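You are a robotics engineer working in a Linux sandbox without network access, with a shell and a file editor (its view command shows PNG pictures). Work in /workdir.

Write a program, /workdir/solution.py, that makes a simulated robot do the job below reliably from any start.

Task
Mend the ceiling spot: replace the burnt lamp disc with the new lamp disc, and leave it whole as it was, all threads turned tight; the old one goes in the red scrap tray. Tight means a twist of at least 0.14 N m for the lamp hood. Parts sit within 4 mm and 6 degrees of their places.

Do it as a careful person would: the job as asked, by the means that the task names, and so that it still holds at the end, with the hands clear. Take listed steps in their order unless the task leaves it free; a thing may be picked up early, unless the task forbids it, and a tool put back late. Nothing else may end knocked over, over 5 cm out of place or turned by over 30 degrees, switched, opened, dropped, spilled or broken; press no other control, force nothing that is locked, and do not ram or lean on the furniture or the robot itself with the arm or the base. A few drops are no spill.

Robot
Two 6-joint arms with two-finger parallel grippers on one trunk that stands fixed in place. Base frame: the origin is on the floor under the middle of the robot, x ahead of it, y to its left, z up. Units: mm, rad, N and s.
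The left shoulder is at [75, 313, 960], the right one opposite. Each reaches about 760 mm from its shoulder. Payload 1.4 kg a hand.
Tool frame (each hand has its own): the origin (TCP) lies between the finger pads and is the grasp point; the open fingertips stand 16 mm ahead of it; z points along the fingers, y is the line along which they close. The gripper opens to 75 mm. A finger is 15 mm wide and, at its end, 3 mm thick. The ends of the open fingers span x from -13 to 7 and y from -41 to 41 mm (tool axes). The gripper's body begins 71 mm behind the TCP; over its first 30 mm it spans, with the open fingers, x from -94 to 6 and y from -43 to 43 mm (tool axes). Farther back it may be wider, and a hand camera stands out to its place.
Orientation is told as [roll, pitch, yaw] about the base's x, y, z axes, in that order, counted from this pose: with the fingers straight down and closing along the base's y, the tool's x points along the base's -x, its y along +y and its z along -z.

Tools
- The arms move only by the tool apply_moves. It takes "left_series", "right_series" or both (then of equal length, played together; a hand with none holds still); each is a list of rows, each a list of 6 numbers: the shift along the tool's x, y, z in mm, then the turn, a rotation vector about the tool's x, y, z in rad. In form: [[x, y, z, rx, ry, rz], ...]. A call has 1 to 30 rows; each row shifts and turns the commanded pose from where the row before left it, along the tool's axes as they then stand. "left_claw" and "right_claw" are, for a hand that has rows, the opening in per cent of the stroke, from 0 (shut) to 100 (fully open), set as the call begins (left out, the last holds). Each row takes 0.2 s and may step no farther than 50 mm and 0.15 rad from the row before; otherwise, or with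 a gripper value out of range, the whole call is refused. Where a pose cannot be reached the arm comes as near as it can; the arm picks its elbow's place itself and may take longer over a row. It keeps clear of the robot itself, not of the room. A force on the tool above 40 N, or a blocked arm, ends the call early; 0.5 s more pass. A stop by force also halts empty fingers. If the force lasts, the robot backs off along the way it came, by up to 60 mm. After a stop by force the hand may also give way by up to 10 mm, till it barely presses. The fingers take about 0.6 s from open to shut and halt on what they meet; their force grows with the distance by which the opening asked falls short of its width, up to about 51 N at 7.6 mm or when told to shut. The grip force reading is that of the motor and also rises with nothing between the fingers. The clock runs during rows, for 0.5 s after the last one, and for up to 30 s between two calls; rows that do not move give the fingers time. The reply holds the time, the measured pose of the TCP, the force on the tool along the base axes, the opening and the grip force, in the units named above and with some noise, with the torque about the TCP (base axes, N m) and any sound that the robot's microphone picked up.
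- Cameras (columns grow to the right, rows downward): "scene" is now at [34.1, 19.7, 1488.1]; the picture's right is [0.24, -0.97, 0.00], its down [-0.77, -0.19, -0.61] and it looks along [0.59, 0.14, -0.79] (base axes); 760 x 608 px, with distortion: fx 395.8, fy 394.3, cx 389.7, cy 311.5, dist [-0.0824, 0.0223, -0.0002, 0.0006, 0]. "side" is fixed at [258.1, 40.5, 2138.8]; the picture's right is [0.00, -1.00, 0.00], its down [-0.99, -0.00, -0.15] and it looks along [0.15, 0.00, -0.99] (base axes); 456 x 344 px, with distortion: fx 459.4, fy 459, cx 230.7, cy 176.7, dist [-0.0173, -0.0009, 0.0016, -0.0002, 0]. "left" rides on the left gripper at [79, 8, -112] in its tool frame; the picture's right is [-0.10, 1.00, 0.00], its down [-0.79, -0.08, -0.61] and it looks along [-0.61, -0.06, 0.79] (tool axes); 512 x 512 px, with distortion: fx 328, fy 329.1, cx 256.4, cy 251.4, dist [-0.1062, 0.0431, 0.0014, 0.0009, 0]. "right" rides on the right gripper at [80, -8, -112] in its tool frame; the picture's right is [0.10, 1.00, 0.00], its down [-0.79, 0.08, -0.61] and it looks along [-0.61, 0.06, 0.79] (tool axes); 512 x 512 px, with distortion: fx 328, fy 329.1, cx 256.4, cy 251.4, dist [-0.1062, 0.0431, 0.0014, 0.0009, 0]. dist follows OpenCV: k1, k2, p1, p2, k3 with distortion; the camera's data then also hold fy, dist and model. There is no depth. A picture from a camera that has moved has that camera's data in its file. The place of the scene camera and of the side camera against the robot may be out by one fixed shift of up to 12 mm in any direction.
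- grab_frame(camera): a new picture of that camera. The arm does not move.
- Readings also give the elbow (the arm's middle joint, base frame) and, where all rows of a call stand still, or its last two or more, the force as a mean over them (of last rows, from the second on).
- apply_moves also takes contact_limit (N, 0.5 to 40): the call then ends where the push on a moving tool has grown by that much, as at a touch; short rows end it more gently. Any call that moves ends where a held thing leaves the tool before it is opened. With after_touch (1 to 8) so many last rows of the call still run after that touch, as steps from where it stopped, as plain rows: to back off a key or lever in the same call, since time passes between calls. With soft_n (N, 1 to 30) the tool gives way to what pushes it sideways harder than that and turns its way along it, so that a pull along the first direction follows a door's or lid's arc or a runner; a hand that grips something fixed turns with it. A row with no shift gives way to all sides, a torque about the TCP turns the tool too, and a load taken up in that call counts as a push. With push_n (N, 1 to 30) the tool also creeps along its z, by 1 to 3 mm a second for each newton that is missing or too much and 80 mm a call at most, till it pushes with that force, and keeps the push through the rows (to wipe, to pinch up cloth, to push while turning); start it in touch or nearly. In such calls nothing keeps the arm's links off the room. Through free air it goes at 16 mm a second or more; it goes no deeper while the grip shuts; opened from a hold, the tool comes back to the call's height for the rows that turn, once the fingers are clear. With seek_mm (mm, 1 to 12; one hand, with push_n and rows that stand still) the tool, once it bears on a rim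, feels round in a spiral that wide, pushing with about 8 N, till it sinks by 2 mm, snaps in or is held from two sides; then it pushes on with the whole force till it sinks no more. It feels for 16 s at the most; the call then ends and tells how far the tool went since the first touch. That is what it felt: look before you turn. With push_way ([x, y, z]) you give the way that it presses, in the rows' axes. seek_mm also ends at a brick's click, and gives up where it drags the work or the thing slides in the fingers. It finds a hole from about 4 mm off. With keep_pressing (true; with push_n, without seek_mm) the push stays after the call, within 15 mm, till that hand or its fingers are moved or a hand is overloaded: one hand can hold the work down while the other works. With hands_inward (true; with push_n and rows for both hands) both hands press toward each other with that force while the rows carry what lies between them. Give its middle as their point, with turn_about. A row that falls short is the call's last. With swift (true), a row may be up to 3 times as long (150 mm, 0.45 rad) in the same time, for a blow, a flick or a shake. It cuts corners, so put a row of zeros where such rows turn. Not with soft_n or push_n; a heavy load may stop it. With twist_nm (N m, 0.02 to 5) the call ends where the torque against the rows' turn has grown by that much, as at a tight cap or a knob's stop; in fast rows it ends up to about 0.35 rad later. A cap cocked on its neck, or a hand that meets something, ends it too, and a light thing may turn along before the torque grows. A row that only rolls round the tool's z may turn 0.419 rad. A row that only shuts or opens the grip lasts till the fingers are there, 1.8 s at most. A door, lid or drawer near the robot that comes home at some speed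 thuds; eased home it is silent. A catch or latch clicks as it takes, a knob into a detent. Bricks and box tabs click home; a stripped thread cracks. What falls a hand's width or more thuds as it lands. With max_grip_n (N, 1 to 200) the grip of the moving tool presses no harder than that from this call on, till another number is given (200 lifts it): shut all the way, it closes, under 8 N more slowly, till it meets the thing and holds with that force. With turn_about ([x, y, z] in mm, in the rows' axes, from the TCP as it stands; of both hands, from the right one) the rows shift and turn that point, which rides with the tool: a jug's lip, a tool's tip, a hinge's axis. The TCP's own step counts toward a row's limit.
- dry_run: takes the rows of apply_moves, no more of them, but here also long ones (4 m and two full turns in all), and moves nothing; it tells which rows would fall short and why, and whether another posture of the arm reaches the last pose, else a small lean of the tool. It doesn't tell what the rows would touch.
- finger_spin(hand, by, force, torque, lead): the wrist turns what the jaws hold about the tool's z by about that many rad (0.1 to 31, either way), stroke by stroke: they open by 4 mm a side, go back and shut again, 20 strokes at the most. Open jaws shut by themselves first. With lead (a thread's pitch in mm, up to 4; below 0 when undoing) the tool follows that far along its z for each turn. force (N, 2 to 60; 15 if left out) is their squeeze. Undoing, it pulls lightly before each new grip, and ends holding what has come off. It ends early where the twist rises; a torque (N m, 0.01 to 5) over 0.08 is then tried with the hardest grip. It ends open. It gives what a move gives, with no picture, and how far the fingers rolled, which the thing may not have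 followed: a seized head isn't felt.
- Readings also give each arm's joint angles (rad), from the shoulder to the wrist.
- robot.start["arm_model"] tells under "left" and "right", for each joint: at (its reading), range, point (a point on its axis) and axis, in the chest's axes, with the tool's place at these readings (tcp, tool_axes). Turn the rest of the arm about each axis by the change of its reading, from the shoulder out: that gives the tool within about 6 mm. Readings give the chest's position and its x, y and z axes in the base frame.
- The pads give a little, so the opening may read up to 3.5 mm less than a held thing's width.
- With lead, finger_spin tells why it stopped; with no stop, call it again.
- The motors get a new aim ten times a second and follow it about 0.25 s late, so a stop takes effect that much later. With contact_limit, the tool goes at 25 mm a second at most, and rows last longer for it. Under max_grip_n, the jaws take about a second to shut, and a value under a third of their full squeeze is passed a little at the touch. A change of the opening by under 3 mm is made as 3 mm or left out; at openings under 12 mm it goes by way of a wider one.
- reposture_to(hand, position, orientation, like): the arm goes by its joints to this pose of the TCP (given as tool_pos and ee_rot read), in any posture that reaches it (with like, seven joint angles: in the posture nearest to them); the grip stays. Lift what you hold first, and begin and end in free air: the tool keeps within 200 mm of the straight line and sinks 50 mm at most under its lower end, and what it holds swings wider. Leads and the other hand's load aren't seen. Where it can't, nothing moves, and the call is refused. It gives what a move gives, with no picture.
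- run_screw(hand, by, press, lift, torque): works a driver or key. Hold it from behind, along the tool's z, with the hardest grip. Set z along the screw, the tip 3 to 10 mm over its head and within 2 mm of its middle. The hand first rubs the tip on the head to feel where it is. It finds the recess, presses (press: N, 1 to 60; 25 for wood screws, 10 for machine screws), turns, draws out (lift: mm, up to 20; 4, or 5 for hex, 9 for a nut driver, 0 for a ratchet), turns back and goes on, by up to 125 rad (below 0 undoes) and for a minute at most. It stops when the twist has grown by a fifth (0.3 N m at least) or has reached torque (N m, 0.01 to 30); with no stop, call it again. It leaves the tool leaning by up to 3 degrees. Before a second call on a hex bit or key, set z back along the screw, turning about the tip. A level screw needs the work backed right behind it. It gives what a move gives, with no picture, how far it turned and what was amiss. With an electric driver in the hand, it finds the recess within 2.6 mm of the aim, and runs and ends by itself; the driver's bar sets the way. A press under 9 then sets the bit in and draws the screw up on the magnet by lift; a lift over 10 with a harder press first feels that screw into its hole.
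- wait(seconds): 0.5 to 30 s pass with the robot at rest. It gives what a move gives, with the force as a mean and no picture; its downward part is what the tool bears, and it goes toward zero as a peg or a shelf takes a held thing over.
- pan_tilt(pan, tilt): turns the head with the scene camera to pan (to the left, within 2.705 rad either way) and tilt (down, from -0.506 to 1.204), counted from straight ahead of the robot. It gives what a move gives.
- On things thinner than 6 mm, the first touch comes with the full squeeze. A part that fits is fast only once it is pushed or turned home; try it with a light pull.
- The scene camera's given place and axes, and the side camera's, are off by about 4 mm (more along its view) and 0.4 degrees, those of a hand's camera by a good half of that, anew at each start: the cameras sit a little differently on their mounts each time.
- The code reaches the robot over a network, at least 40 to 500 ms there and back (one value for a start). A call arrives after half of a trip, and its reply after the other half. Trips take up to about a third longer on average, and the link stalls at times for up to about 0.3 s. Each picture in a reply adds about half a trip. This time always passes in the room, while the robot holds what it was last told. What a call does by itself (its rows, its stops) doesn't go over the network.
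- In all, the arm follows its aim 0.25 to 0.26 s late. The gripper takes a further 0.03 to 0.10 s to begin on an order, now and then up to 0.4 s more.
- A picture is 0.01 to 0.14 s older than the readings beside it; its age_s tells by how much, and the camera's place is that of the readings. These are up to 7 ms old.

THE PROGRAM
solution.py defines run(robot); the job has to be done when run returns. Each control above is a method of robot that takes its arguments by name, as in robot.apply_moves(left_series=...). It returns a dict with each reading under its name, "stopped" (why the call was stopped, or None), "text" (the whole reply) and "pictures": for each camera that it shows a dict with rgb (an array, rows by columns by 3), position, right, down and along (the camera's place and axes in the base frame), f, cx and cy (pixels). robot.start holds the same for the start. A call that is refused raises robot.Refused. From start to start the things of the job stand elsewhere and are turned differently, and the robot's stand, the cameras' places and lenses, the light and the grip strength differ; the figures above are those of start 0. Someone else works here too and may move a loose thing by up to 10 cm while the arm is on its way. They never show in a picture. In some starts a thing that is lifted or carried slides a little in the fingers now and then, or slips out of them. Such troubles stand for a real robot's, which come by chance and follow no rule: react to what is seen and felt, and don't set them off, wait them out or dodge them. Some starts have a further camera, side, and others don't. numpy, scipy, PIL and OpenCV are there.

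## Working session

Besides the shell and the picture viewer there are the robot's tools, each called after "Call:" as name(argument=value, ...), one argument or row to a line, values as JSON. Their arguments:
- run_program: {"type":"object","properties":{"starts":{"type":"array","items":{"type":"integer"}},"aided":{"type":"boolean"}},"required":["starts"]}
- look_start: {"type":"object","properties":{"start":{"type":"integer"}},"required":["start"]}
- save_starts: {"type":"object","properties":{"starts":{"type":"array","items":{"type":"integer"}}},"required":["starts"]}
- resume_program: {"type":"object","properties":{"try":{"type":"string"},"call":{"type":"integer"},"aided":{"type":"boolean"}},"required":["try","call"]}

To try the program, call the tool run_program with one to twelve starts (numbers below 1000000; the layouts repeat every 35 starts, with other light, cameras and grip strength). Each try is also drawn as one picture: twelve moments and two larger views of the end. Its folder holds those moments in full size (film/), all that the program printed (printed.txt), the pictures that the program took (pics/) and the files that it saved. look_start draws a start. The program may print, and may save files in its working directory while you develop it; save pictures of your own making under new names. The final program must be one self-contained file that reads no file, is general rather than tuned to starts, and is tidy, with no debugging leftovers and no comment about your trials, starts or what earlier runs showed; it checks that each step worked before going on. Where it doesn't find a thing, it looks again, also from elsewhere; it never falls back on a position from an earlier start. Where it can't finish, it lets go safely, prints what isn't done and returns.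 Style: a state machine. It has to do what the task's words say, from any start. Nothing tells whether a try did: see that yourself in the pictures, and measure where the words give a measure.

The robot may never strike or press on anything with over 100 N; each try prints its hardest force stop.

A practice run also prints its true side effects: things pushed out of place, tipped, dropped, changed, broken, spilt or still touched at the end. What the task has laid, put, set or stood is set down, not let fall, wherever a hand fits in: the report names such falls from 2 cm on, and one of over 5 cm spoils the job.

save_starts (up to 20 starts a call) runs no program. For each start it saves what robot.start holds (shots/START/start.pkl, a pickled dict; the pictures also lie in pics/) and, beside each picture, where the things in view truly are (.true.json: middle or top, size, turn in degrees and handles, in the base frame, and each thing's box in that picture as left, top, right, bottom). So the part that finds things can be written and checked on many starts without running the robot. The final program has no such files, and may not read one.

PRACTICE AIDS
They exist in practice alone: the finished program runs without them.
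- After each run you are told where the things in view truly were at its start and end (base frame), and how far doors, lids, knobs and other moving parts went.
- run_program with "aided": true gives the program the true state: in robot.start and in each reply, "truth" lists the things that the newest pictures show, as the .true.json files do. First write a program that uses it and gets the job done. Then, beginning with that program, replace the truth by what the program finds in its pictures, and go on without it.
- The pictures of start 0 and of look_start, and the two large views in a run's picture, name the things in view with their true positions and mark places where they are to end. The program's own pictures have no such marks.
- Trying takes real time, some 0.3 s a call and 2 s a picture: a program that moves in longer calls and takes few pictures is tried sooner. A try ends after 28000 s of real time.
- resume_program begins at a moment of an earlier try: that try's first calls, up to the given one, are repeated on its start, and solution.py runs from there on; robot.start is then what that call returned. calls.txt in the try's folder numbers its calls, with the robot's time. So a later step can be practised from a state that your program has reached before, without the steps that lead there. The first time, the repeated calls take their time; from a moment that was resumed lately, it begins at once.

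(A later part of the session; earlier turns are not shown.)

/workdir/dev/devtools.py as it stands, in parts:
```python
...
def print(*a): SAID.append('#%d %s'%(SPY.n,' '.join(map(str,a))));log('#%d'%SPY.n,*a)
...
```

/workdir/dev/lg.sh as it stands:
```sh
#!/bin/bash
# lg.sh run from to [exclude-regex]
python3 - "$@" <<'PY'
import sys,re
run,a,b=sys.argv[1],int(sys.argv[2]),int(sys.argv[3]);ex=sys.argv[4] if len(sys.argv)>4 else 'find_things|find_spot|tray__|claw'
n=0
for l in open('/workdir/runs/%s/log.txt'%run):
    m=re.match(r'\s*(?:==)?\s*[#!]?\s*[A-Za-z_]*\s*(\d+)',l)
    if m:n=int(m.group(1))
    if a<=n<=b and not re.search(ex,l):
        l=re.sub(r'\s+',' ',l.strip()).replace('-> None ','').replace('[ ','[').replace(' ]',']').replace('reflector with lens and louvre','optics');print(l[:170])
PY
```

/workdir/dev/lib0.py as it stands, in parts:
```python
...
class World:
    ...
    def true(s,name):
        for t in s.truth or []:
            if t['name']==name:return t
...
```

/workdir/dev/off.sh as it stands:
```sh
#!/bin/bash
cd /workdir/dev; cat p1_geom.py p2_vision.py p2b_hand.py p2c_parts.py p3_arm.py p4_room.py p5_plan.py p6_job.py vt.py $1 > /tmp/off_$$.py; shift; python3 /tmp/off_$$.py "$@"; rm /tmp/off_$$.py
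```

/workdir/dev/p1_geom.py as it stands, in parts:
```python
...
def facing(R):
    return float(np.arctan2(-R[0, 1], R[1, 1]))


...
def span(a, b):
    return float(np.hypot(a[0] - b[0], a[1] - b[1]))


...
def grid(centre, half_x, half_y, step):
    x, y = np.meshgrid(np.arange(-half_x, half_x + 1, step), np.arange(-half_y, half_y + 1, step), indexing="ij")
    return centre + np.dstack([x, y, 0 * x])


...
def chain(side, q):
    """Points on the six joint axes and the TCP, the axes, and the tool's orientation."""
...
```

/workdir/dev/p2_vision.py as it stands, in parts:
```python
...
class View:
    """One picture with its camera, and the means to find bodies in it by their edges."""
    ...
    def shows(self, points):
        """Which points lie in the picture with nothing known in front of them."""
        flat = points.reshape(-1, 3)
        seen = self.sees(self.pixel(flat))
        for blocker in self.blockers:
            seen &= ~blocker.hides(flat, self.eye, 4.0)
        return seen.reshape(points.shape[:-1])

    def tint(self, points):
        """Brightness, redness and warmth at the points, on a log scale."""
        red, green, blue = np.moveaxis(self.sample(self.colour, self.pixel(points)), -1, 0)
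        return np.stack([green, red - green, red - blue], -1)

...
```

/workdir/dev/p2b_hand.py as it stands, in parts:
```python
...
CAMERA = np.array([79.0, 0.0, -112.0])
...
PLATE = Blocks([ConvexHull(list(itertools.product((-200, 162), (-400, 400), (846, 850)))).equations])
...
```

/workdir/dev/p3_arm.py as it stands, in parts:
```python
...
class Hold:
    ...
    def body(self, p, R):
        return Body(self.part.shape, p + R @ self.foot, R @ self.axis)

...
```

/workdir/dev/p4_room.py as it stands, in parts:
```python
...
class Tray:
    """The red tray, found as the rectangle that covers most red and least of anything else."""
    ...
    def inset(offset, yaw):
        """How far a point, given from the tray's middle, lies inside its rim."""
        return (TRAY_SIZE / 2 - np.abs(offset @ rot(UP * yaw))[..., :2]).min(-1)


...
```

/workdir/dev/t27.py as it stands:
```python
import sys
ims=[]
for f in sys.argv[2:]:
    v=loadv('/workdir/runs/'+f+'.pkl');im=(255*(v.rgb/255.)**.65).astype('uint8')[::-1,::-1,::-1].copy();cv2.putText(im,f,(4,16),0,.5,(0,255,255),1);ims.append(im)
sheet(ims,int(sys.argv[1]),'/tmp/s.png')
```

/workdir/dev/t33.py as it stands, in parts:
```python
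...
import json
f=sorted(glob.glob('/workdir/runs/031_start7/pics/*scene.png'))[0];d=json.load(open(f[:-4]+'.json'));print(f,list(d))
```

```bash
cd /workdir/dev; grep -n "calibrate\|  carry\|  sweep" ../runs/032_start11/log.txt | grep -v " find " | cut -c1-220; grep -n "calibrate\|  carry\|  sweep" ../runs/032_start10/log.txt | grep -v " find "| cut -c1-220; ./lg.sh 032_start10 134 146 'claw|tray|place_part|search '; ./lg.sh 032_start10 172 215 'claw|tray|place_part|search |find |measure|T '; ./off.sh t27.py 4 032_start11/v128 032_start11/v130 032_start11/v132 032_start11/v136
```

```text
8:  sweep 4 (hood base[315. 106. 780.]) -> (0.50 left 0.26 -0.65 -1.95 0.65) 
18:  calibrate 22 (left B[314.9 105.7 740. ] ax[0. 0.] q0.00 e0 12 4) -> None [  9.   5.  -5. -30. -17.  31.   0.   0.  -0.   8.   4.   0.] [-1.52 -2.08 -0.44] [328.16 101.96 740.97] band [ 4. 15. 13. 13. 10. 10.]
25:  sweep 25 (hood base[328. 102. 781.]) -> (-0.00 left 0.26 -0.64 -1.94 0.66) 
77:  carry 86 (hood base[330.  99. 786.] None) -> (0.40 left 0.26 -0.64 0.26 -0.80 table[376. -24. 741.]) 
104:  carry 106 (refle+lens+louvr base[330. 100. 805.] None) -> (0.35 left 0.26 -0.64 0.26 -0.26 table[328. 228. 741.]) 
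133:  carry 126 (burnt base[330.  99. 793.] tray[ 529. -110.  745.]) -> (0.57 right 0.26 0.98 0.26 0.58 tray[ 529. -110.  745.]) 
143:  calibrate 144 TROUBLE the right hand's camera has lost sight of its target
193:  carry 155 (burnt base[330. 100. 793.] tray[ 529. -110.  745.]) -> (0.57 right 0.26 0.98 0.26 0.59 tray[ 529. -110.  745.]) 
203:  calibrate 173 TROUBLE the right hand's camera has lost sight of its target
253:  carry 184 (burnt base[331. 101. 793.] tray[ 530. -110.  745.]) -> (0.58 right 0.26 0.98 0.26 0.58 tray[ 530. -110.  745.]) 
263:  calibrate 202 (right B[330.6 100.7 741. ] ax[0. 0.] q0.00 e0 8 3) -> None [   3.    2.   -9. -107.   26.  -14.    0.    1.   -1.    3.    8.    0.] [-2.92  4.53  0.26] [344.71  97.28 738.1 ] band [ 5. 25. 13. 15. 1
294:  carry 223 (new d table[220. 200. 741.] base[329. 102. 793.]) -> (0.85 left -0.05 -0.36 -0.05 -0.63 base[329. 102. 793.]) 
347:  carry 238 (new d table[219. 199. 741.] base[329. 101. 793.]) -> (1.05 left -0.05 0.04 -0.05 -0.64 base[329. 101. 793.]) 
8:  sweep 4 (hood base[530. 107. 780.]) -> (0.58 left 0.40 -0.39 -1.69 0.91) 
19:  calibrate 22 (left B[530.2 107.4 740. ] ax[0. 0.] q0.00 e0 12 4) -> None [ -2.  11. -13.  -4. -18. -54.   0.   0.  -2.   3.  11.   0.] [ 2.32  0.41 -1.14] [533.86 108.63 741.86] band [ 5. 22. 14. 13. 12.  8.]
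26:  sweep 25 (hood base[534. 109. 782.]) -> (0.08 left 0.40 -0.38 -1.68 0.92) 
80:  carry 88 (hood base[531. 112. 787.] None) -> (0.41 left 0.40 -0.38 0.40 -0.60 table[412.  60. 742.]) 
113:  carry 117 (refle+lens+louvr base[531. 111. 806.] None) -> (0.39 left 0.40 -0.38 0.40 -0.24 table[448. 204. 742.]) 
142:  carry 137 (burnt base[531. 111. 794.] tray[ 312. -303.  746.]) -> (1.78 left 0.80 -0.38 0.80 -0.98 tray[ 312. -303.  746.]) 
209:  carry 174 (burnt base[532. 112. 794.] tray[ 320. -293.  746.]) -> (1.52 left 0.80 -0.98 0.80 -0.96 tray[ 320. -293.  746.]) 
== survey 134 t=253
T 137 reflector 443 206 752 y19 t0 | frosted lens 443 206 766 y19 t0 | louvre 444 207 777 y20 t0
find 137 find_spot r22 B[531.6 110.7 741.6] ax[0.1 -0.] q0.74 e47 d [0.8 -0. -0.3]
find 137 find_again r10 B[266.5 68.5 741.9] ax[-0. -0.] q0.60 e12 d [-0.8 0.1 0.]
find 137 find_again r10 B[410.7 65.7 741.6] ax[0.1 -0.] q0.89 e41 d [-0.7 0.1 -0.2]
find 137 find_again r10 B[448.2 205.8 742.] ax[0. 0.] q0.92 e41 d [0.8 0.5 0.1]
== take_off 137 t=258
find 139 see_base r22 B[531.5 110.2 741.4] ax[-0.2 0.2] q0.80 e132 d [0.8 -0.5 -0.4]
find 141 see_base r8 B[531.3 110. 741.4] ax[-0.1 0.2] q0.74 e145 d [-0.2 -0.2 -0.5]
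glide 142 approach z57.1 miss r-2.4 t1.7 z-2.4
find 143 see_base r8 B[531.1 109.9 741.4] ax[-0.2 0.3] q0.74 e143 d [-0.2 -0.1 -0.5]
glide 145 approach z57.1 miss r-3.3 t2.4 z-4.6
find 146 see_base r8 B[531.2 110.5 741.5] ax[-0.2 0.2] q0.73 e138 d [0.2 0.6 -0.4]
== take_off 174 t=310
glide 179 approach z56.7 miss r-0.8 t0.1 z-0.3
see_hold 184 -> [4.34 -0.75 22.29] [-73.53 0.24 -67.77] gap 45.5
! 186 apply_moves ['left hand out of reach, approached as far as the arm can: row 18 (row 18: the arm would meet the other arm; short by 3.0 mm and 0.0 rad)']
#186 Trouble in take_off: the left arm was stopped: out of reach
== recover 186 t=330
! 188 apply_moves ['left hand out of reach, approached as far as the arm can: row 1 (row 1: the arm would meet the other arm; short by 25.0 mm and 0.017 rad)']
#188 Trouble in recover: the left arm was stopped: out of reach
== recover 188 t=332
! 190 apply_moves ['left hand out of reach, approached as far as the arm can: row 1 (row 1: the arm would meet the other arm; short by 24.0 mm and 0.017 rad)']
#190 Trouble in recover: the left arm was stopped: out of reach
== recover 190 t=334
! 192 apply_moves ['left hand out of reach, approached as far as the arm can: row 1 (row 1: the arm would meet the other arm; short by 26.0 mm and 0.017 rad)']
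#192 Trouble in recover: the left arm was stopped: out of reach
== recover 192 t=336
! 194 apply_moves ['left hand out of reach, approached as far as the arm can: row 1 (row 1: the arm would meet the other arm; short by 26.0 mm and 0.017 rad)']
#194 Trouble in recover: the left arm was stopped: out of reach
== recover 194 t=338
! 196 apply_moves ['left hand out of reach, approached as far as the arm can: row 1 (row 1: the arm would meet the other arm; short by 25.0 mm and 0.017 rad)']
#196 Trouble in recover: the left arm was stopped: out of reach
== recover 196 t=340
! 198 apply_moves ['left hand out of reach, approached as far as the arm can: row 1 (row 1: the arm would meet the other arm; short by 24.0 mm and 0.017 rad)']
#198 Trouble in recover: the left arm was stopped: out of reach
== give_up 198 t=343
== recover 198 t=343
! 200 apply_moves ['left hand out of reach, approached as far as the arm can: row 1 (row 1: the arm would meet the other arm; short by 26.0 mm and 0.017 rad)']
#200 Trouble while letting go: the left arm was stopped: out of reach
== put_aside 200 t=345
glide 204 touch_down z26.8 miss r-0.5 t0.8 z-1.3
glide 205 touch_down z17.8 miss r-0.8 t0.8 z-1.1
glide 206 touch_down z8.8 miss r1.2 t0.7 z2.3
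glide 207 touch_down z-0.3 miss r-0.7 t0.6 z1.8
#210 end clock 364 pics 59 cpu 16
```

View /tmp/s.png

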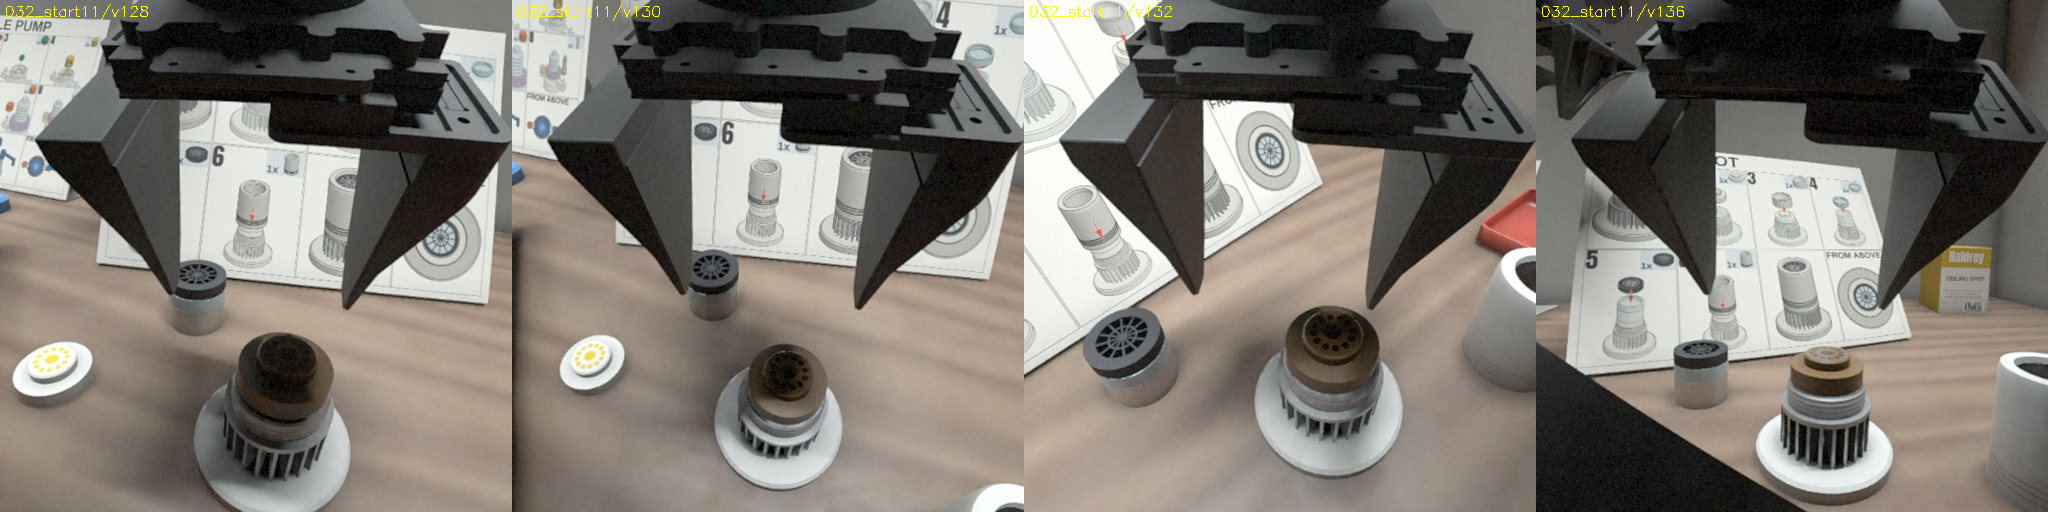

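```bash
cd /workdir/dev; ./lg.sh 032_start11 222 330 'claw|tray|place_part|search |measure|see_top|find_again|find_spot|survey' | cut -c1-200; ./off.sh t27.py 3 032_start11/v225 032_start11/v227 032_start11/v240
```

```text
== put_on 223 t=477
carry 223 (new d table[220. 200. 741.] base[329. 102. 793.]) -> (0.85 left -0.05 -0.36 -0.05 -0.63 base[329. 102. 793.])
find 225 see_part r22 B[218.8 200.5 742.9] ax[-0.1 -0.] q0.63 e41 d [-0.7 0.8 2.]
find 227 see_part r8 B[227.2 202.3 744.9] ax[-0. -0.] q0.38 e-4 d [8.4 1.9 3.9]
#227 Trouble in put_on: the new disc is not where it was
== recover 227 t=486
== put_aside 230 t=493
== inspect 233 t=498
find 235 see_base r22 B[328.9 101.1 741.4] ax[-0.1 0.1] q0.81 e62 d [-0.4 -0.7 0.5]
== put_on 238 t=511
carry 238 (new d table[219. 199. 741.] base[329. 101. 793.]) -> (1.05 left -0.05 0.04 -0.05 -0.64 base[329. 101. 793.])
find 240 see_part r22 B[219. 200.2 741.6] ax[-0. -0.] q0.32 e-13 d [-0.3 1.1 0.6]
#240 Trouble in put_on: the new disc is not where it was
== recover 240 t=516
== put_aside 243 t=524
== inspect 250 t=534
find 252 see_base r22 B[328.8 100.8 741.4] ax[-0.1 0.1] q0.83 e64 d [-0.3 -0.4 0.4]
small_things 259 () -> ([112. 636. 740.97] [156. 492. 740.97] [144. 572. 740.97] [236. 632. 740.97] [216. 200. 740.97] [336. 652. 740.97] [836. 656. 740.97] [876. 152. 74
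! 262 apply_moves ["left hand out of reach, approached as far as the arm can: row 25 (row 25: the arm would meet the robot's body; short by 10.0 mm and 0.0 rad)"]
#262 Trouble in search: the left arm was stopped: out of reach
== recover 262 t=564
== put_aside 265 t=568
== inspect 272 t=580
find 274 see_base r22 B[329.7 102. 741.5] ax[-0.1 0.1] q0.81 e62 d [0.5 1.1 0.5]
small_things 281 () -> ([108. 636. 740.97] [152. 492. 740.97] [144. 580. 740.97] [236. 632. 740.97] [216. 200. 740.97] [336. 652. 740.97] [764. -304. 740.97] [876. 152. 7
#313 Trouble in search: not found: new disc
== recover 313 t=683
== put_aside 316 t=689
== inspect 323 t=700
find 325 see_base r22 B[329.8 102. 741.2] ax[-0.1 0.1] q0.81 e62 d [-0.2 -0.1 0.2]
```

View /tmp/s.png

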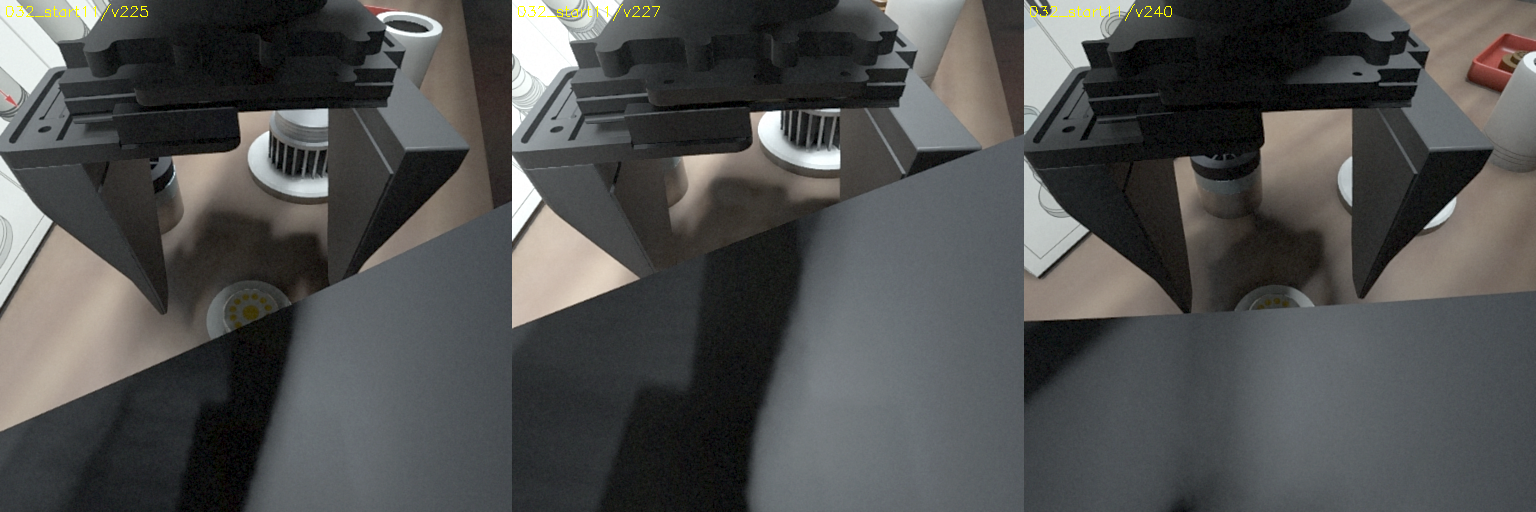

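```bash
cd /workdir/dev; cat off.sh; cat > t34.py <<'E'
import pickle,glob,json
np.set_printoptions(precision=2,suppress=True,linewidth=190)
for run,n in (('032_start10',186),('032_start11',262)):
    S=pickle.load(open('/workdir/runs/%s/sends.pkl'%run,'rb'))
    s=[x for x in S if x['n']==n][0];o=[x for x in S if x['n']<n and x['side']!=s['side']]
    print(run,s['side'],s['by'],'q',s['m1'],'goal',s['aims'][-1]);P,_,R=chain(s['side'],s['m1']);print(P[2:].round().tolist(),'yaw',facing(R),'z',R[:,2],'cam',(P[-1]+R@CAMERA).round())
    P,_,R=chain(s['side'],s['aims'][-1]);print(' goal',P[2:].round().tolist(),'yaw',facing(R),'z',R[:,2],'cam',(P[-1]+R@CAMERA).round())
    if o:
        P,_,R=chain(o[-1]['side'],o[-1]['m1']);print(' other',P[2:].round().tolist(),'yaw',facing(R),'z',R[:,2])
rows=[]
for k in range(35):
    f=glob.glob('/workdir/shots/%d/pics/*scene.true.json'%k)
    if not f: print('no',k);continue
    T=json.load(open(f[0]));T=T if isinstance(T,list) else T.get('things',T)
    d={t['name']:np.array(t.get('centre',t.get('top')))[:2].tolist() for t in T}
    g=lambda w:next((v for n,v in d.items() if w in n),None)
    print(k,'new',g('new'),'spot',g('hood'),'tray',g('tray'),end=' | ' if k%2==0 else '\n')
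E
./off.sh t34.py
```

```text
#!/bin/bash
cd /workdir/dev; cat p1_geom.py p2_vision.py p2b_hand.py p2c_parts.py p3_arm.py p4_room.py p5_plan.py p6_job.py vt.py $1 > /tmp/off_$$.py; shift; python3 /tmp/off_$$.py "$@"; rm /tmp/off_$$.py
032_start10 left ['follow', 'move', 'travel', 'lay_in_tray'] q [-1.12  0.82  1.3   0.2  -0.09 -0.05] goal [-1.2   1.08  1.11  0.17 -0.17 -0.12]
[[153.0, 108.0, 1140.0], [257.0, -109.0, 1063.0], [281.0, -158.0, 1012.0], [281.0, -158.0, 1012.0], [332.0, -235.0, 867.0]] yaw -1.026238558031082 z [ 0.4  -0.62 -0.68] cam [ 261. -119.  885.]
 goal [[151.0, 64.0, 1085.0], [236.0, -155.0, 992.0], [254.0, -203.0, 939.0], [254.0, -203.0, 939.0], [306.0, -274.0, 792.0]] yaw -0.9979018270840612 z [ 0.41 -0.59 -0.7 ] cam [ 232. -161.  814.]
 other [[37.0, -300.0, 1220.0], [287.0, -300.0, 1251.0], [296.0, -300.0, 1177.0], [296.0, -300.0, 1177.0], [271.0, -300.0, 1007.0]] yaw -0.0002275067722204007 z [ 0.11 -0.   -0.99]
032_start11 left ['follow', 'move', 'travel', 'look_at'] q [ 0.98 -0.26  2.45  0.84 -0.13 -0.85] goal [ 0.98 -0.29  2.54  0.77 -0.14 -0.84]
[[34.0, 261.0, 1215.0], [164.0, 455.0, 1120.0], [169.0, 461.0, 1047.0], [169.0, 461.0, 1047.0], [172.0, 446.0, 875.0]] yaw 1.8336609580970848 z [-0.05  0.16 -0.99] cam [198. 353. 973.]
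 goal [[29.0, 254.0, 1213.0], [156.0, 443.0, 1105.0], [161.0, 450.0, 1032.0], [161.0, 450.0, 1032.0], [164.0, 438.0, 860.0]] yaw 1.8284293900933442 z [-0.05  0.18 -0.98] cam [189. 343. 956.]
 other [[47.0, -300.0, 1222.0], [298.0, -304.0, 1248.0], [298.0, -304.0, 1174.0], [298.0, -304.0, 1174.0], [255.0, -299.0, 1008.0]] yaw -0.02995399191765447 z [ 0.    0.02 -1.  ]
0 new [326.0, 23.0] spot [477.0, 114.0] tray [544.0, -148.0] | 1 new [260.0, 262.0] spot [350.0, 112.0] tray [474.0, -7.0]
2 new [433.0, 181.0] spot [437.0, -9.0] tray [583.0, 75.0] | 3 new [263.0, 152.0] spot [494.0, 135.0] tray [509.0, -113.0]
4 new [379.0, 173.0] spot [450.0, 38.0] tray [615.0, -78.0] | 5 new [196.0, 158.0] spot [408.0, 230.0] tray [509.0, -42.0]
6 new [338.0, 147.0] spot [390.0, 25.0] tray [545.0, -78.0] | 7 new [437.0, 64.0] spot [541.0, 109.0] tray [651.0, -42.0]
8 new [343.0, 143.0] spot [431.0, 320.0] tray [489.0, 155.0] | 9 new [254.0, 295.0] spot [369.0, 193.0] tray [509.0, 28.0]
10 new [261.0, 69.0] spot [528.0, 109.0] tray [509.0, -113.0] | 11 new [209.0, 197.0] spot [316.0, 99.0] tray [509.0, -113.0]
12 new [492.0, 42.0] spot [383.0, 211.0] tray [580.0, -42.0] | 13 new [300.0, 73.0] spot [458.0, 105.0] tray [545.0, -148.0]
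14 new [593.0, 129.0] spot [435.0, 218.0] tray [615.0, -7.0] | 15 new [290.0, 83.0] spot [488.0, 80.0] tray [544.0, -78.0]
16 new [289.0, 371.0] spot [413.0, 135.0] tray [509.0, -42.0] | 17 new [476.0, -21.0] spot [503.0, 101.0] tray [614.0, -119.0]
18 new [357.0, 49.0] spot [545.0, 156.0] tray [380.0, -190.0] | 19 new [324.0, 92.0] spot [468.0, 33.0] tray [545.0, -148.0]
20 new [322.0, 264.0] spot [484.0, 80.0] tray [513.0, 292.0] | 21 new [265.0, 25.0] spot [380.0, 107.0] tray [545.0, -148.0]
22 new [459.0, 181.0] spot [322.0, 141.0] tray [509.0, -42.0] | 23 new [342.0, -45.0] spot [514.0, 35.0] tray [545.0, -148.0]
24 new [323.0, 23.0] spot [460.0, 140.0] tray [544.0, -148.0] | 25 new [408.0, 142.0] spot [514.0, 61.0] tray [686.0, -78.0]
26 new [382.0, 267.0] spot [394.0, 99.0] tray [509.0, -113.0] | 27 new [274.0, 331.0] spot [350.0, 130.0] tray [419.0, 260.0]
28 new [351.0, 269.0] spot [462.0, 197.0] tray [544.0, -7.0] | 29 new [302.0, 155.0] spot [422.0, 262.0] tray [509.0, 28.0]
30 new [291.0, 271.0] spot [517.0, -108.0] tray [376.0, 67.0] | 31 new [337.0, 193.0] spot [485.0, 146.0] tray [544.0, -7.0]
32 new [465.0, 329.0] spot [534.0, 166.0] tray [374.0, 161.0] | 33 new [317.0, 148.0] spot [379.0, 48.0] tray [474.0, -78.0]
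34 new [463.0, -46.0] spot [324.0, 152.0] tray [544.0, -148.0] | 
```

```bash
cd /workdir/dev; grep -n "tray" ../runs/032_start10/log.txt | cut -c1-200 | head -12; ls ../runs/032_start10/pics | head -8; grep -n "tray__\|tray_" ../runs/032_*/log.txt | cut -c1-150 | head -40
```

```text
2:    T 4 base 528 109 769 y5 t0 | new disc 261 69 749 y-93 t0 | frosted lens 528 109 830 y5 t0 | louvre 528 109 841 y5 t0 | hood 528 109 817 y5 t0 | red scrap tray 509 -113 744 y-45 t0 | scrap tray 5
4:      tray__init__ 4  -> None B[ 295.3 -300.4  740. ] ax[0. 0.] q1.00 e0 yaw 26
24:      tray__init__ 25  -> None B[ 519.7 -114.1  741.9] ax[0. 0.] q1.00 e0 yaw -45
78:      tray__init__ 88  -> None B[ 321.5 -290.7  741.9] ax[0. 0.] q1.00 e0 yaw 35
111:      tray__init__ 117  -> None B[ 313.6 -299.2  741.9] ax[0. 0.] q1.00 e0 yaw 56
140:      tray__init__ 137  -> None B[ 311.9 -302.8  741.9] ax[0. 0.] q1.00 e0 yaw -87
142:  carry 137 (burnt base[531. 111. 794.] tray[ 312. -303.  746.]) -> (1.78 left 0.80 -0.38 0.80 -0.98 tray[ 312. -303.  746.]) 
172:      tray__init__ 169  -> None B[ 324.  -285.9  741.9] ax[0. 0.] q1.00 e0 yaw 58
207:      tray__init__ 174  -> None B[ 320.2 -292.6  741.9] ax[0. 0.] q1.00 e0 yaw 32
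209:  carry 174 (burnt base[532. 112. 794.] tray[ 320. -293.  746.]) -> (1.52 left 0.80 -0.98 0.80 -0.96 tray[ 320. -293.  746.]) 
253:#210 Not done: the burnt disc is not in the tray; the new disc is not in place; the reflector is not in place; the lens is not in place; the louvre is not in place; the hood is not in place; the h
000_left.json
000_left.png
000_right.json
000_right.png
000_scene.json
000_scene.png
000_side.json
000_side.png
../runs/032_start10/log.txt:4:      tray__init__ 4  -> None B[ 295.3 -300.4  740. ] ax[0. 0.] q1.00 e0 yaw 26
../runs/032_start10/log.txt:24:      tray__init__ 25  -> None B[ 519.7 -114.1  741.9] ax[0. 0.] q1.00 e0 yaw -45
../runs/032_start10/log.txt:78:      tray__init__ 88  -> None B[ 321.5 -290.7  741.9] ax[0. 0.] q1.00 e0 yaw 35
../runs/032_start10/log.txt:111:      tray__init__ 117  -> None B[ 313.6 -299.2  741.9] ax[0. 0.] q1.00 e0 yaw 56
../runs/032_start10/log.txt:140:      tray__init__ 137  -> None B[ 311.9 -302.8  741.9] ax[0. 0.] q1.00 e0 yaw -87
../runs/032_start10/log.txt:172:      tray__init__ 169  -> None B[ 324.  -285.9  741.9] ax[0. 0.] q1.00 e0 yaw 58
../runs/032_start10/log.txt:207:      tray__init__ 174  -> None B[ 320.2 -292.6  741.9] ax[0. 0.] q1.00 e0 yaw 32
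../runs/032_start11/log.txt:4:      tray__init__ 4  -> None B[ 515.8 -105.7  740. ] ax[0. 0.] q1.00 e0 yaw -44
../runs/032_start11/log.txt:23:      tray__init__ 25  -> None B[ 528.5 -109.5  741. ] ax[0. 0.] q1.00 e0 yaw -44
../runs/032_start11/log.txt:75:      tray__init__ 86  -> None B[ 528.9 -110.9  741. ] ax[0. 0.] q1.00 e0 yaw -44
../runs/032_start11/log.txt:102:      tray__init__ 106  -> None B[ 529.4 -109.1  741. ] ax[0. 0.] q1.00 e0 yaw -44
../runs/032_start11/log.txt:131:      tray__init__ 126  -> None B[ 529.1 -110.3  741. ] ax[0. 0.] q1.00 e0 yaw -44
../runs/032_start11/log.txt:156:      tray__init__ 150  -> None B[ 529.  -110.5  741. ] ax[0. 0.] q1.00 e0 yaw -44
../runs/032_start11/log.txt:191:      tray__init__ 155  -> None B[ 529.  -109.7  741. ] ax[0. 0.] q1.00 e0 yaw -44
../runs/032_start11/log.txt:216:      tray__init__ 179  -> None B[ 529.2 -109.7  741. ] ax[0. 0.] q1.00 e0 yaw -45
../runs/032_start11/log.txt:251:      tray__init__ 184  -> None B[ 530.2 -109.5  741. ] ax[0. 0.] q1.00 e0 yaw -45
../runs/032_start11/log.txt:278:      tray__init__ 215  -> None B[ 524.9 -111.4  741. ] ax[0. 0.] q0.74 e0 yaw -45
../runs/032_start11/log.txt:292:      tray__init__ 223  -> None B[ 530.2 -109.3  741. ] ax[0. 0.] q1.00 e0 yaw -44
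../runs/032_start11/log.txt:308:      tray__init__ 233  -> None B[ 530.3 -109.3  741. ] ax[0. 0.] q1.00 e0 yaw -44
../runs/032_start11/log.txt:345:      tray__init__ 238  -> None B[ 530.6 -110.1  741. ] ax[0. 0.] q1.00 e0 yaw -45
../runs/032_start11/log.txt:359:      tray__init__ 246  -> None B[ 530.3 -110.1  741. ] ax[0. 0.] q1.00 e0 yaw -44
../runs/032_start11/log.txt:395:      tray__init__ 255  -> None B[ 530.5 -110.4  741. ] ax[0. 0.] q1.00 e0 yaw -45
../runs/032_start11/log.txt:413:      tray__init__ 268  -> None B[ 530.5 -110.5  741. ] ax[0. 0.] q1.00 e0 yaw -45
../runs/032_start11/log.txt:449:      tray__init__ 277  -> None B[ 531.  -109.5  741. ] ax[0. 0.] q1.00 e0 yaw -44
../runs/032_start11/log.txt:478:      tray__init__ 319  -> None B[ 531.2 -109.5  741. ] ax[0. 0.] q1.00 e0 yaw -45
../runs/032_start11/log.txt:514:      tray__init__ 328  -> None B[ 531.4 -109.4  741. ] ax[0. 0.] q1.00 e0 yaw -45
../runs/032_start11/log.txt:532:      tray__init__ 341  -> None B[ 531.5 -109.8  741. ] ax[0. 0.] q1.00 e0 yaw -45
../runs/032_start11/log.txt:568:      tray__init__ 350  -> None B[ 531.5 -110.1  741. ] ax[0. 0.] q1.00 e0 yaw -45
../runs/032_start2/log.txt:4:      tray__init__ 4  -> None B[579.4  73.9 740. ] ax[0. 0.] q1.00 e0 yaw -90
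../runs/032_start2/log.txt:24:      tray__init__ 25  -> None B[584.3  70.8 744.2] ax[0. 0.] q1.00 e0 yaw -89
../runs/032_start2/log.txt:76:      tray__init__ 86  -> None B[583.6  70.1 744.2] ax[0. 0.] q1.00 e0 yaw -89
../runs/032_start2/log.txt:103:      tray__init__ 106  -> None B[585.1  70.9 744.2] ax[0. 0.] q1.00 e0 yaw -89
../runs/032_start2/log.txt:132:      tray__init__ 126  -> None B[584.1  70.2 744.2] ax[0. 0.] q1.00 e0 yaw 89
../runs/032_start2/log.txt:158:      tray__init__ 157  -> None B[579.7  67.  744.2] ax[0. 0.] q0.88 e0 yaw 90
../runs/032_start2/log.txt:173:      tray__init__ 166  -> None B[585.   71.  744.2] ax[0. 0.] q1.00 e0 yaw -90
../runs/032_start2/log.txt:228:      tray__init__ 194  -> None B[581.5  69.6 744.2] ax[0. 0.] q1.00 e0 yaw 90
../runs/032_start2/log.txt:305:      tray__init__ 232  -> None B[585.1  69.9 744.2] ax[0. 0.] q1.00 e0 yaw 90
../runs/032_start2/log.txt:370:      tray__init__ 265  -> None B[584.9  70.1 744.2] ax[0. 0.] q1.00 e0 yaw -90
../runs/032_start2/log.txt:435:      tray__init__ 340  -> None B[587.2  73.8 744.2] ax[0. 0.] q1.00 e0 yaw -90
../runs/032_start30/log.txt:4:      tray__init__ 4  -> None B[381.3  73.7 740. ] ax[0. 0.] q1.00 e0 yaw 55
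```

```bash
cd /workdir/dev; ls ../runs/032_start10/pics | grep scene | head; cat vt.py
```

```text
000_scene.json
000_scene.png
005_scene.json
005_scene.png
032_scene.json
032_scene.png
113_scene.json
113_scene.png
145_scene.json
145_scene.png
# offline vision tools (exec after the parts)
import pickle,glob,sys
sys.modules["<run_path>"]=sys.modules["__main__"]
np.set_printoptions(precision=2,suppress=True,linewidth=170)
def loadv(fn):
    d=pickle.load(open(fn,'rb'))
    if 'jpg' in d:d['rgb']=cv2.imdecode(d['jpg'],1)
    v=View(d);v.truth=d.get('truth')
    if d.get('hand') is not None:v.blockers.append(hand_blocks(*d['hand']))
    v.name=fn.split('/')[-1];return v
def draw(v,bodies,zoom=3,size=None,gamma=.6,flip=True,text='',out=520):
    P=np.vstack([v.outline(b)[1] for b in bodies]);c=(P.min(0)+P.max(0))/2
    size=size or int(max(np.ptp(P,axis=0).max()*1.25,60));zoom=out/size
    M=np.array([[zoom,0,out/2-zoom*c[0]],[0,zoom,out/2-zoom*c[1]]])
    im=(255*(v.rgb/255.)**gamma).astype('uint8')[...,::-1]
    im=cv2.warpAffine(np.ascontiguousarray(im),M,(out,out),flags=cv2.INTER_CUBIC)
    for b,col in zip(bodies,[(0,255,0),(255,0,255),(0,200,255),(255,200,0)]*5):
        for p in v.outline(b)[1]:
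            q=M@np.r_[p,1];cv2.circle(im,(int(q[0]*16),int(q[1]*16)),20,col,-1,cv2.LINE_AA,4)
    if flip:im=np.ascontiguousarray(im[::-1,::-1])
    cv2.putText(im,getattr(v,'name','')+' '+' '.join('%.2f'%b.quality for b in bodies)+' '+text,(4,16),0,.5,(0,255,255),1);return im
def sheet(ims,cols,fn):
    ims=ims+[ims[0]*0]*(-len(ims)%cols)
    cv2.imwrite(fn,np.vstack([np.hstack(ims[i:i+cols]) for i in range(0,len(ims),cols)]))
def geo(items,shape,fixed=(),W=1.5,spread=(5,5,.03),rounds=4):
    """items: [view, body]; adjusts radius and height of the rims, radius of the walls"""
    for _ in range(rounds):
        nr=len(shape.rims);n=2*nr+len(shape.walls);A=np.eye(n)/1.0**2;B=np.zeros(n);cnt=np.zeros(n);good=np.zeros(n)
        for it in items:
            v,b=it[:2];pr=it[2] if len(it)>2 else b;b=v.refine(Body(shape,b.foot,b.axis),pr,spread,(2,1.5,1.5));it[1]=b
            P,px,N,C,K=v.outline(b);s=v.sees(px);P,px,N,C,K=P[s],px[s],N[s],C[s],K[s].astype(int)
            way,w,g=v.offsets(P,px,N,C,W);w0=w*(abs(way)<.9);w=w/(1+(way/.7)**2)**2
            X=P-b.foot;radial=unit(X-np.outer(X@b.axis,b.axis));G=np.zeros((len(P),n));i=np.arange(len(P));r=K<nr
            G[i[r],2*K[r]]=(g*radial).sum(1)[r];G[i[r],2*K[r]+1]=(g@b.axis)[r];G[i[~r],K[~r]+nr]=(g*radial).sum(1)[~r]
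            col=np.where(r,2*K,K+nr);np.add.at(cnt,col,1);np.add.at(good,col,w0)
            J=np.c_[g,np.cross(X,g)];tie=np.diag(np.array(spread,float)[[0,0,1,2,2,2]]**-2)
            I=np.linalg.inv(J.T@(J*w[:,None])+tie);GW=G.T*w;GJ=GW@J
            A+=GW@G-GJ@I@GJ.T;B+=GW@way-GJ@I@(J.T@(w*way))
        for f in fixed:A[f,f]+=1e6
        d=np.linalg.solve(A,B)
        shape=Shape([(round(r+d[2*k],2),round(h+d[2*k+1],2),c,s) for k,(r,h,c,s) in enumerate(shape.rims)],[(round(r+d[2*nr+k],2),a,b) for k,(r,a,b) in enumerate(shape.walls)],shape.solids)
    for k,r in enumerate(shape.rims):print('  rim',[float(x) for x in r[:2]],r[2:],'n',cnt[2*k],'good %.2f'%(good[2*k]/max(cnt[2*k],1)))
    for k,r in enumerate(shape.walls):print('  wall',[float(x) for x in r],'n',cnt[2*nr+k],'good %.2f'%(good[2*nr+k]/max(cnt[2*nr+k],1)))
    return shape
def scatter(x,y,c=None,xl=None,yl=None,size=(560,170),xt=(),yt=(),title=''):
    im=np.full((size[1],size[0],3),255,np.uint8);xl=xl or (min(x),max(x));yl=yl or (min(y),max(y))
    X=lambda v:int((v-xl[0])/(xl[1]-xl[0])*(size[0]-40)+30);Y=lambda v:int(size[1]-14-(v-yl[0])/(yl[1]-yl[0])*(size[1]-20))
    for v,l in xt:cv2.line(im,(X(v),0),(X(v),size[1]),(215,215,215));cv2.putText(im,str(l),(X(v)-8,size[1]-2),0,.35,(0,0,0))
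    for v in yt:cv2.line(im,(0,Y(v)),(size[0],Y(v)),(215,215,215));cv2.putText(im,str(v),(0,Y(v)),0,.35,(0,0,0))
    for k,(a,b) in enumerate(zip(x,y)):
        col=(0,0,0) if c is None else tuple(int(v) for v in cv2.applyColorMap(np.uint8([[255*min(1,c[k])]]),cv2.COLORMAP_JET)[0,0])
        cv2.circle(im,(X(a),Y(b)),2,col,-1)
    cv2.putText(im,title,(40,12),0,.45,(0,0,0));return im
```

```bash
cd /workdir/dev; python3 - <<'E'
import cv2,json,numpy as np
im=cv2.imread('/workdir/runs/032_start10/pics/145_scene.png');print(json.load(open('/workdir/runs/032_start10/pics/145_scene.json')).keys());cv2.imwrite('/tmp/s.png',im)
E
```

```text
dict_keys(['position', 'right', 'down', 'along', 'f', 'cx', 'cy', 'fy', 'dist', 'model', 'age_s'])
```

View /tmp/s.png

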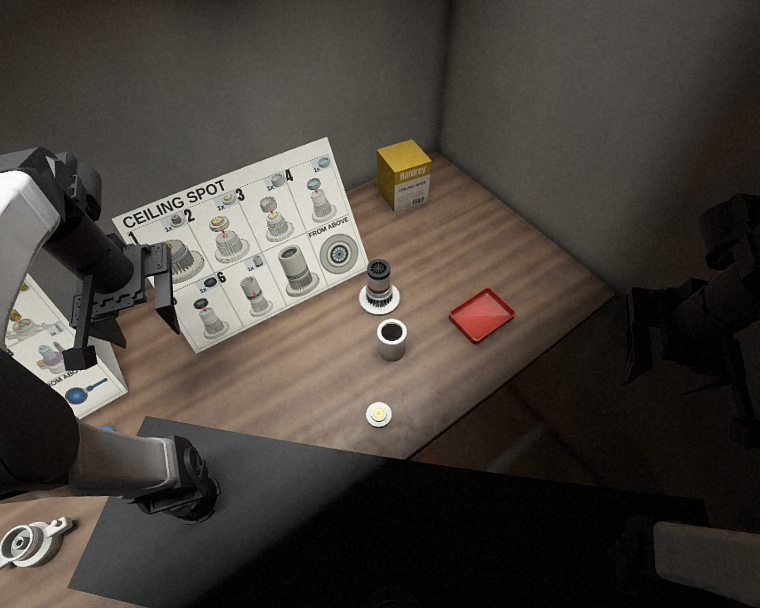

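```bash
cd /workdir/dev; cat > t35.py <<'E'
import json,os
def loadp(png):
    d=json.load(open(png[:-4]+'.json'));d['rgb']=cv2.imread(png)[...,::-1];v=View(d);v.name=png;return v
def truth0(k):
    T=json.load(open(glob.glob('/workdir/shots/%d/pics/*scene.true.json'%(k%35))[0]));T=T if isinstance(T,list) else T.get('things',T)
    return {t['name']:t for t in T}
if __name__=='__main__':
  pics=[(k,glob.glob('/workdir/shots/%d/pics/*scene.png'%k)[0]) for k in range(35)]
  for r in sorted(glob.glob('/workdir/runs/032_*'))+sorted(glob.glob('/workdir/runs/028_*')):
    pics+=[(int(r.split('start')[1]),p) for p in sorted(glob.glob(r+'/pics/*scene.png'))[1:4:2]]
  for k,p in pics:
    v=loadp(p);v.blockers.append(PLATE);t=next(t for n,t in truth0(k).items() if 'tray' in n);c=np.array(t.get('centre',t.get('top')),float);c[2]=740
    pts=grid(np.array([430,60,751.]),440,440,2.);seen,tint=v.shows(pts),v.tint(pts);lit=seen&(tint[...,0]>=np.percentile(tint[seen][:,0],60));m=np.median(tint[lit][:,1])
    ins=Tray.inset(pts-c,np.radians(t['yaw']));tr=Tray(v,np.array([430,60,740.]),360)
    print(k,p.split('/')[3][:3],'in',np.percentile(tint[...,1][ins>6]-m,[10,50,90]),'out',np.percentile(tint[...,1][(ins<-25)&seen]-m,[90,99,99.9]),'err %.0f q%.2f'%(span(tr.body.foot,c),tr.body.quality))
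E
./off.sh t35.py
```

```text
0 0 in [-0.04  0.02  0.4 ] out [0.17 0.22 0.41] err 251 q0.13
1 1 in [-0.11  0.43  0.7 ] out [0.05 0.08 0.13] err 21 q0.71
2 2 in [-0.17  0.65  0.78] out [0.05 0.15 0.24] err 20 q0.69
3 3 in [-0.07  0.    0.08] out [0.18 0.25 0.33] err 208 q0.99
4 4 in [-0.01  0.4   0.56] out [0.04 0.09 0.26] err 26 q0.40
5 5 in [-0.18 -0.12  0.04] out [0.08 0.13 0.19] err 379 q0.02
6 6 in [-0.13  0.47  0.72] out [0.05 0.08 0.25] err 9 q0.43
7 7 in [0.11 0.45 0.66] out [0.05 0.11 0.3 ] err 20 q0.76
8 8 in [0.37 0.55 0.68] out [0.08 0.16 0.38] err 7 q1.00
9 9 in [-0.19 -0.12 -0.04] out [0.05 0.1  0.22] err 372 q0.05
10 10 in [-0.16 -0.08  0.7 ] out [0.07 0.15 0.23] err 380 q0.03
11 11 in [-0.16 -0.12 -0.07] out [0.07 0.13 0.18] err 379 q0.04
12 12 in [-0.1   0.06  0.68] out [0.13 0.17 0.38] err 426 q0.08
13 13 in [-0.16 -0.09 -0.02] out [0.07 0.14 0.27] err 414 q0.02
14 14 in [-0.17 -0.12  0.03] out [0.05 0.09 0.29] err 578 q0.00
15 15 in [-0.14 -0.08  0.61] out [0.05 0.09 0.26] err 403 q0.05
16 16 in [-0.18  0.25  0.62] out [0.04 0.09 0.15] err 20 q0.18
17 17 in [-0.09  0.13  0.63] out [0.04 0.08 0.34] err 731 q0.00
18 18 in [0.04 0.41 0.66] out [0.03 0.06 0.09] err 17 q0.69
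19 19 in [-0.16 -0.12  0.6 ] out [0.05 0.11 0.27] err 412 q0.06
20 20 in [-0.1   0.25  0.53] out [0.03 0.08 0.28] err 4 q0.24
21 21 in [-0.15 -0.09 -0.02] out [0.08 0.15 0.33] err 409 q0.07
22 22 in [-0.14 -0.08  0.43] out [0.06 0.1  0.22] err 371 q0.05
23 23 in [-0.16  0.43  0.7 ] out [0.06 0.12 0.29] err 15 q0.23
24 24 in [-0.18 -0.11  0.64] out [0.06 0.13 0.3 ] err 412 q0.06
25 25 in [-0.1  -0.05  0.25] out [0.05 0.1  0.27] err 679 q0.00
26 26 in [-0.16  0.42  0.71] out [0.05 0.1  0.22] err 12 q0.34
27 27 in [0.48 0.7  0.78] out [0.07 0.11 0.14] err 16 q1.00
28 28 in [-0.13 -0.08 -0.03] out [0.05 0.09 0.3 ] err 399 q0.04
29 29 in [-0.15 -0.1  -0.04] out [0.06 0.1  0.24] err 371 q0.05
30 30 in [0.09 0.54 0.66] out [0.06 0.09 0.11] err 2 q0.69
31 31 in [-0.14  0.48  0.72] out [0.05 0.1  0.25] err 8 q0.51
32 32 in [0.36 0.54 0.63] out [0.04 0.08 0.12] err 15 q1.00
33 33 in [0.5  0.66 0.83] out [0.16 0.19 0.24] err 14 q0.98
34 34 in [-0.03  0.54  0.84] out [0.17 0.22 0.43] err 244 q0.56
10 032 in [0.56 0.74 0.88] out [0.2  0.27 0.36] err 284 q1.00
10 032 in [0.56 0.74 0.88] out [0.2  0.28 0.35] err 276 q1.00
11 032 in [0.55 0.73 0.89] out [0.19 0.24 0.42] err 10 q1.00
11 032 in [0.55 0.73 0.89] out [0.19 0.24 0.42] err 10 q1.00
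2 032 in [0.58 0.78 0.83] out [0.1  0.19 0.35] err 4 q1.00
2 032 in [0.57 0.77 0.84] out [0.1  0.18 0.38] err 4 q1.00
30 032 in [0.53 0.68 0.77] out [0.18 0.2  0.22] err 9 q1.00
30 032 in [0.53 0.68 0.77] out [0.18 0.2  0.22] err 9 q1.00
4 032 in [0.5  0.62 0.77] out [0.08 0.12 0.28] err 6 q1.00
4 032 in [0.52 0.63 0.78] out [0.08 0.12 0.28] err 6 q1.00
5 032 in [0.52 0.7  0.87] out [0.16 0.21 0.31] err 5 q1.00
5 032 in [0.5  0.67 0.84] out [0.15 0.2  0.36] err 6 q1.00
8 032 in [0.37 0.55 0.68] out [0.08 0.14 0.25] err 8 q1.00
8 032 in [0.36 0.54 0.67] out [0.08 0.13 0.25] err 8 q1.00
9 032 in [0.41 0.56 0.73] out [0.06 0.09 0.26] err 6 q1.00
9 032 in [0.41 0.56 0.73] out [0.05 0.09 0.26] err 6 q1.00
0 028 in [0.6  0.77 0.89] out [0.18 0.23 0.4 ] err 11 q1.00
0 028 in [0.6  0.77 0.89] out [0.18 0.23 0.4 ] err 11 q1.00
2 028 in [0.58 0.78 0.83] out [0.1  0.19 0.35] err 4 q1.00
2 028 in [0.57 0.77 0.84] out [0.1  0.18 0.38] err 4 q1.00
3 028 in [0.55 0.73 0.89] out [0.19 0.25 0.35] err 9 q1.00
3 028 in [0.55 0.73 0.9 ] out [0.19 0.25 0.36] err 9 q1.00
30 028 in [0.53 0.68 0.77] out [0.18 0.2  0.22] err 9 q1.00
30 028 in [0.53 0.68 0.77] out [0.18 0.2  0.22] err 9 q1.00
4 028 in [0.5  0.62 0.77] out [0.08 0.12 0.28] err 6 q1.00
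4 028 in [0.52 0.64 0.78] out [0.08 0.12 0.28] err 6 q1.00
7 028 in [0.43 0.56 0.71] out [0.09 0.13 0.3 ] err 6 q1.00
7 028 in [0.45 0.57 0.72] out [0.08 0.13 0.3 ] err 6 q1.00
```

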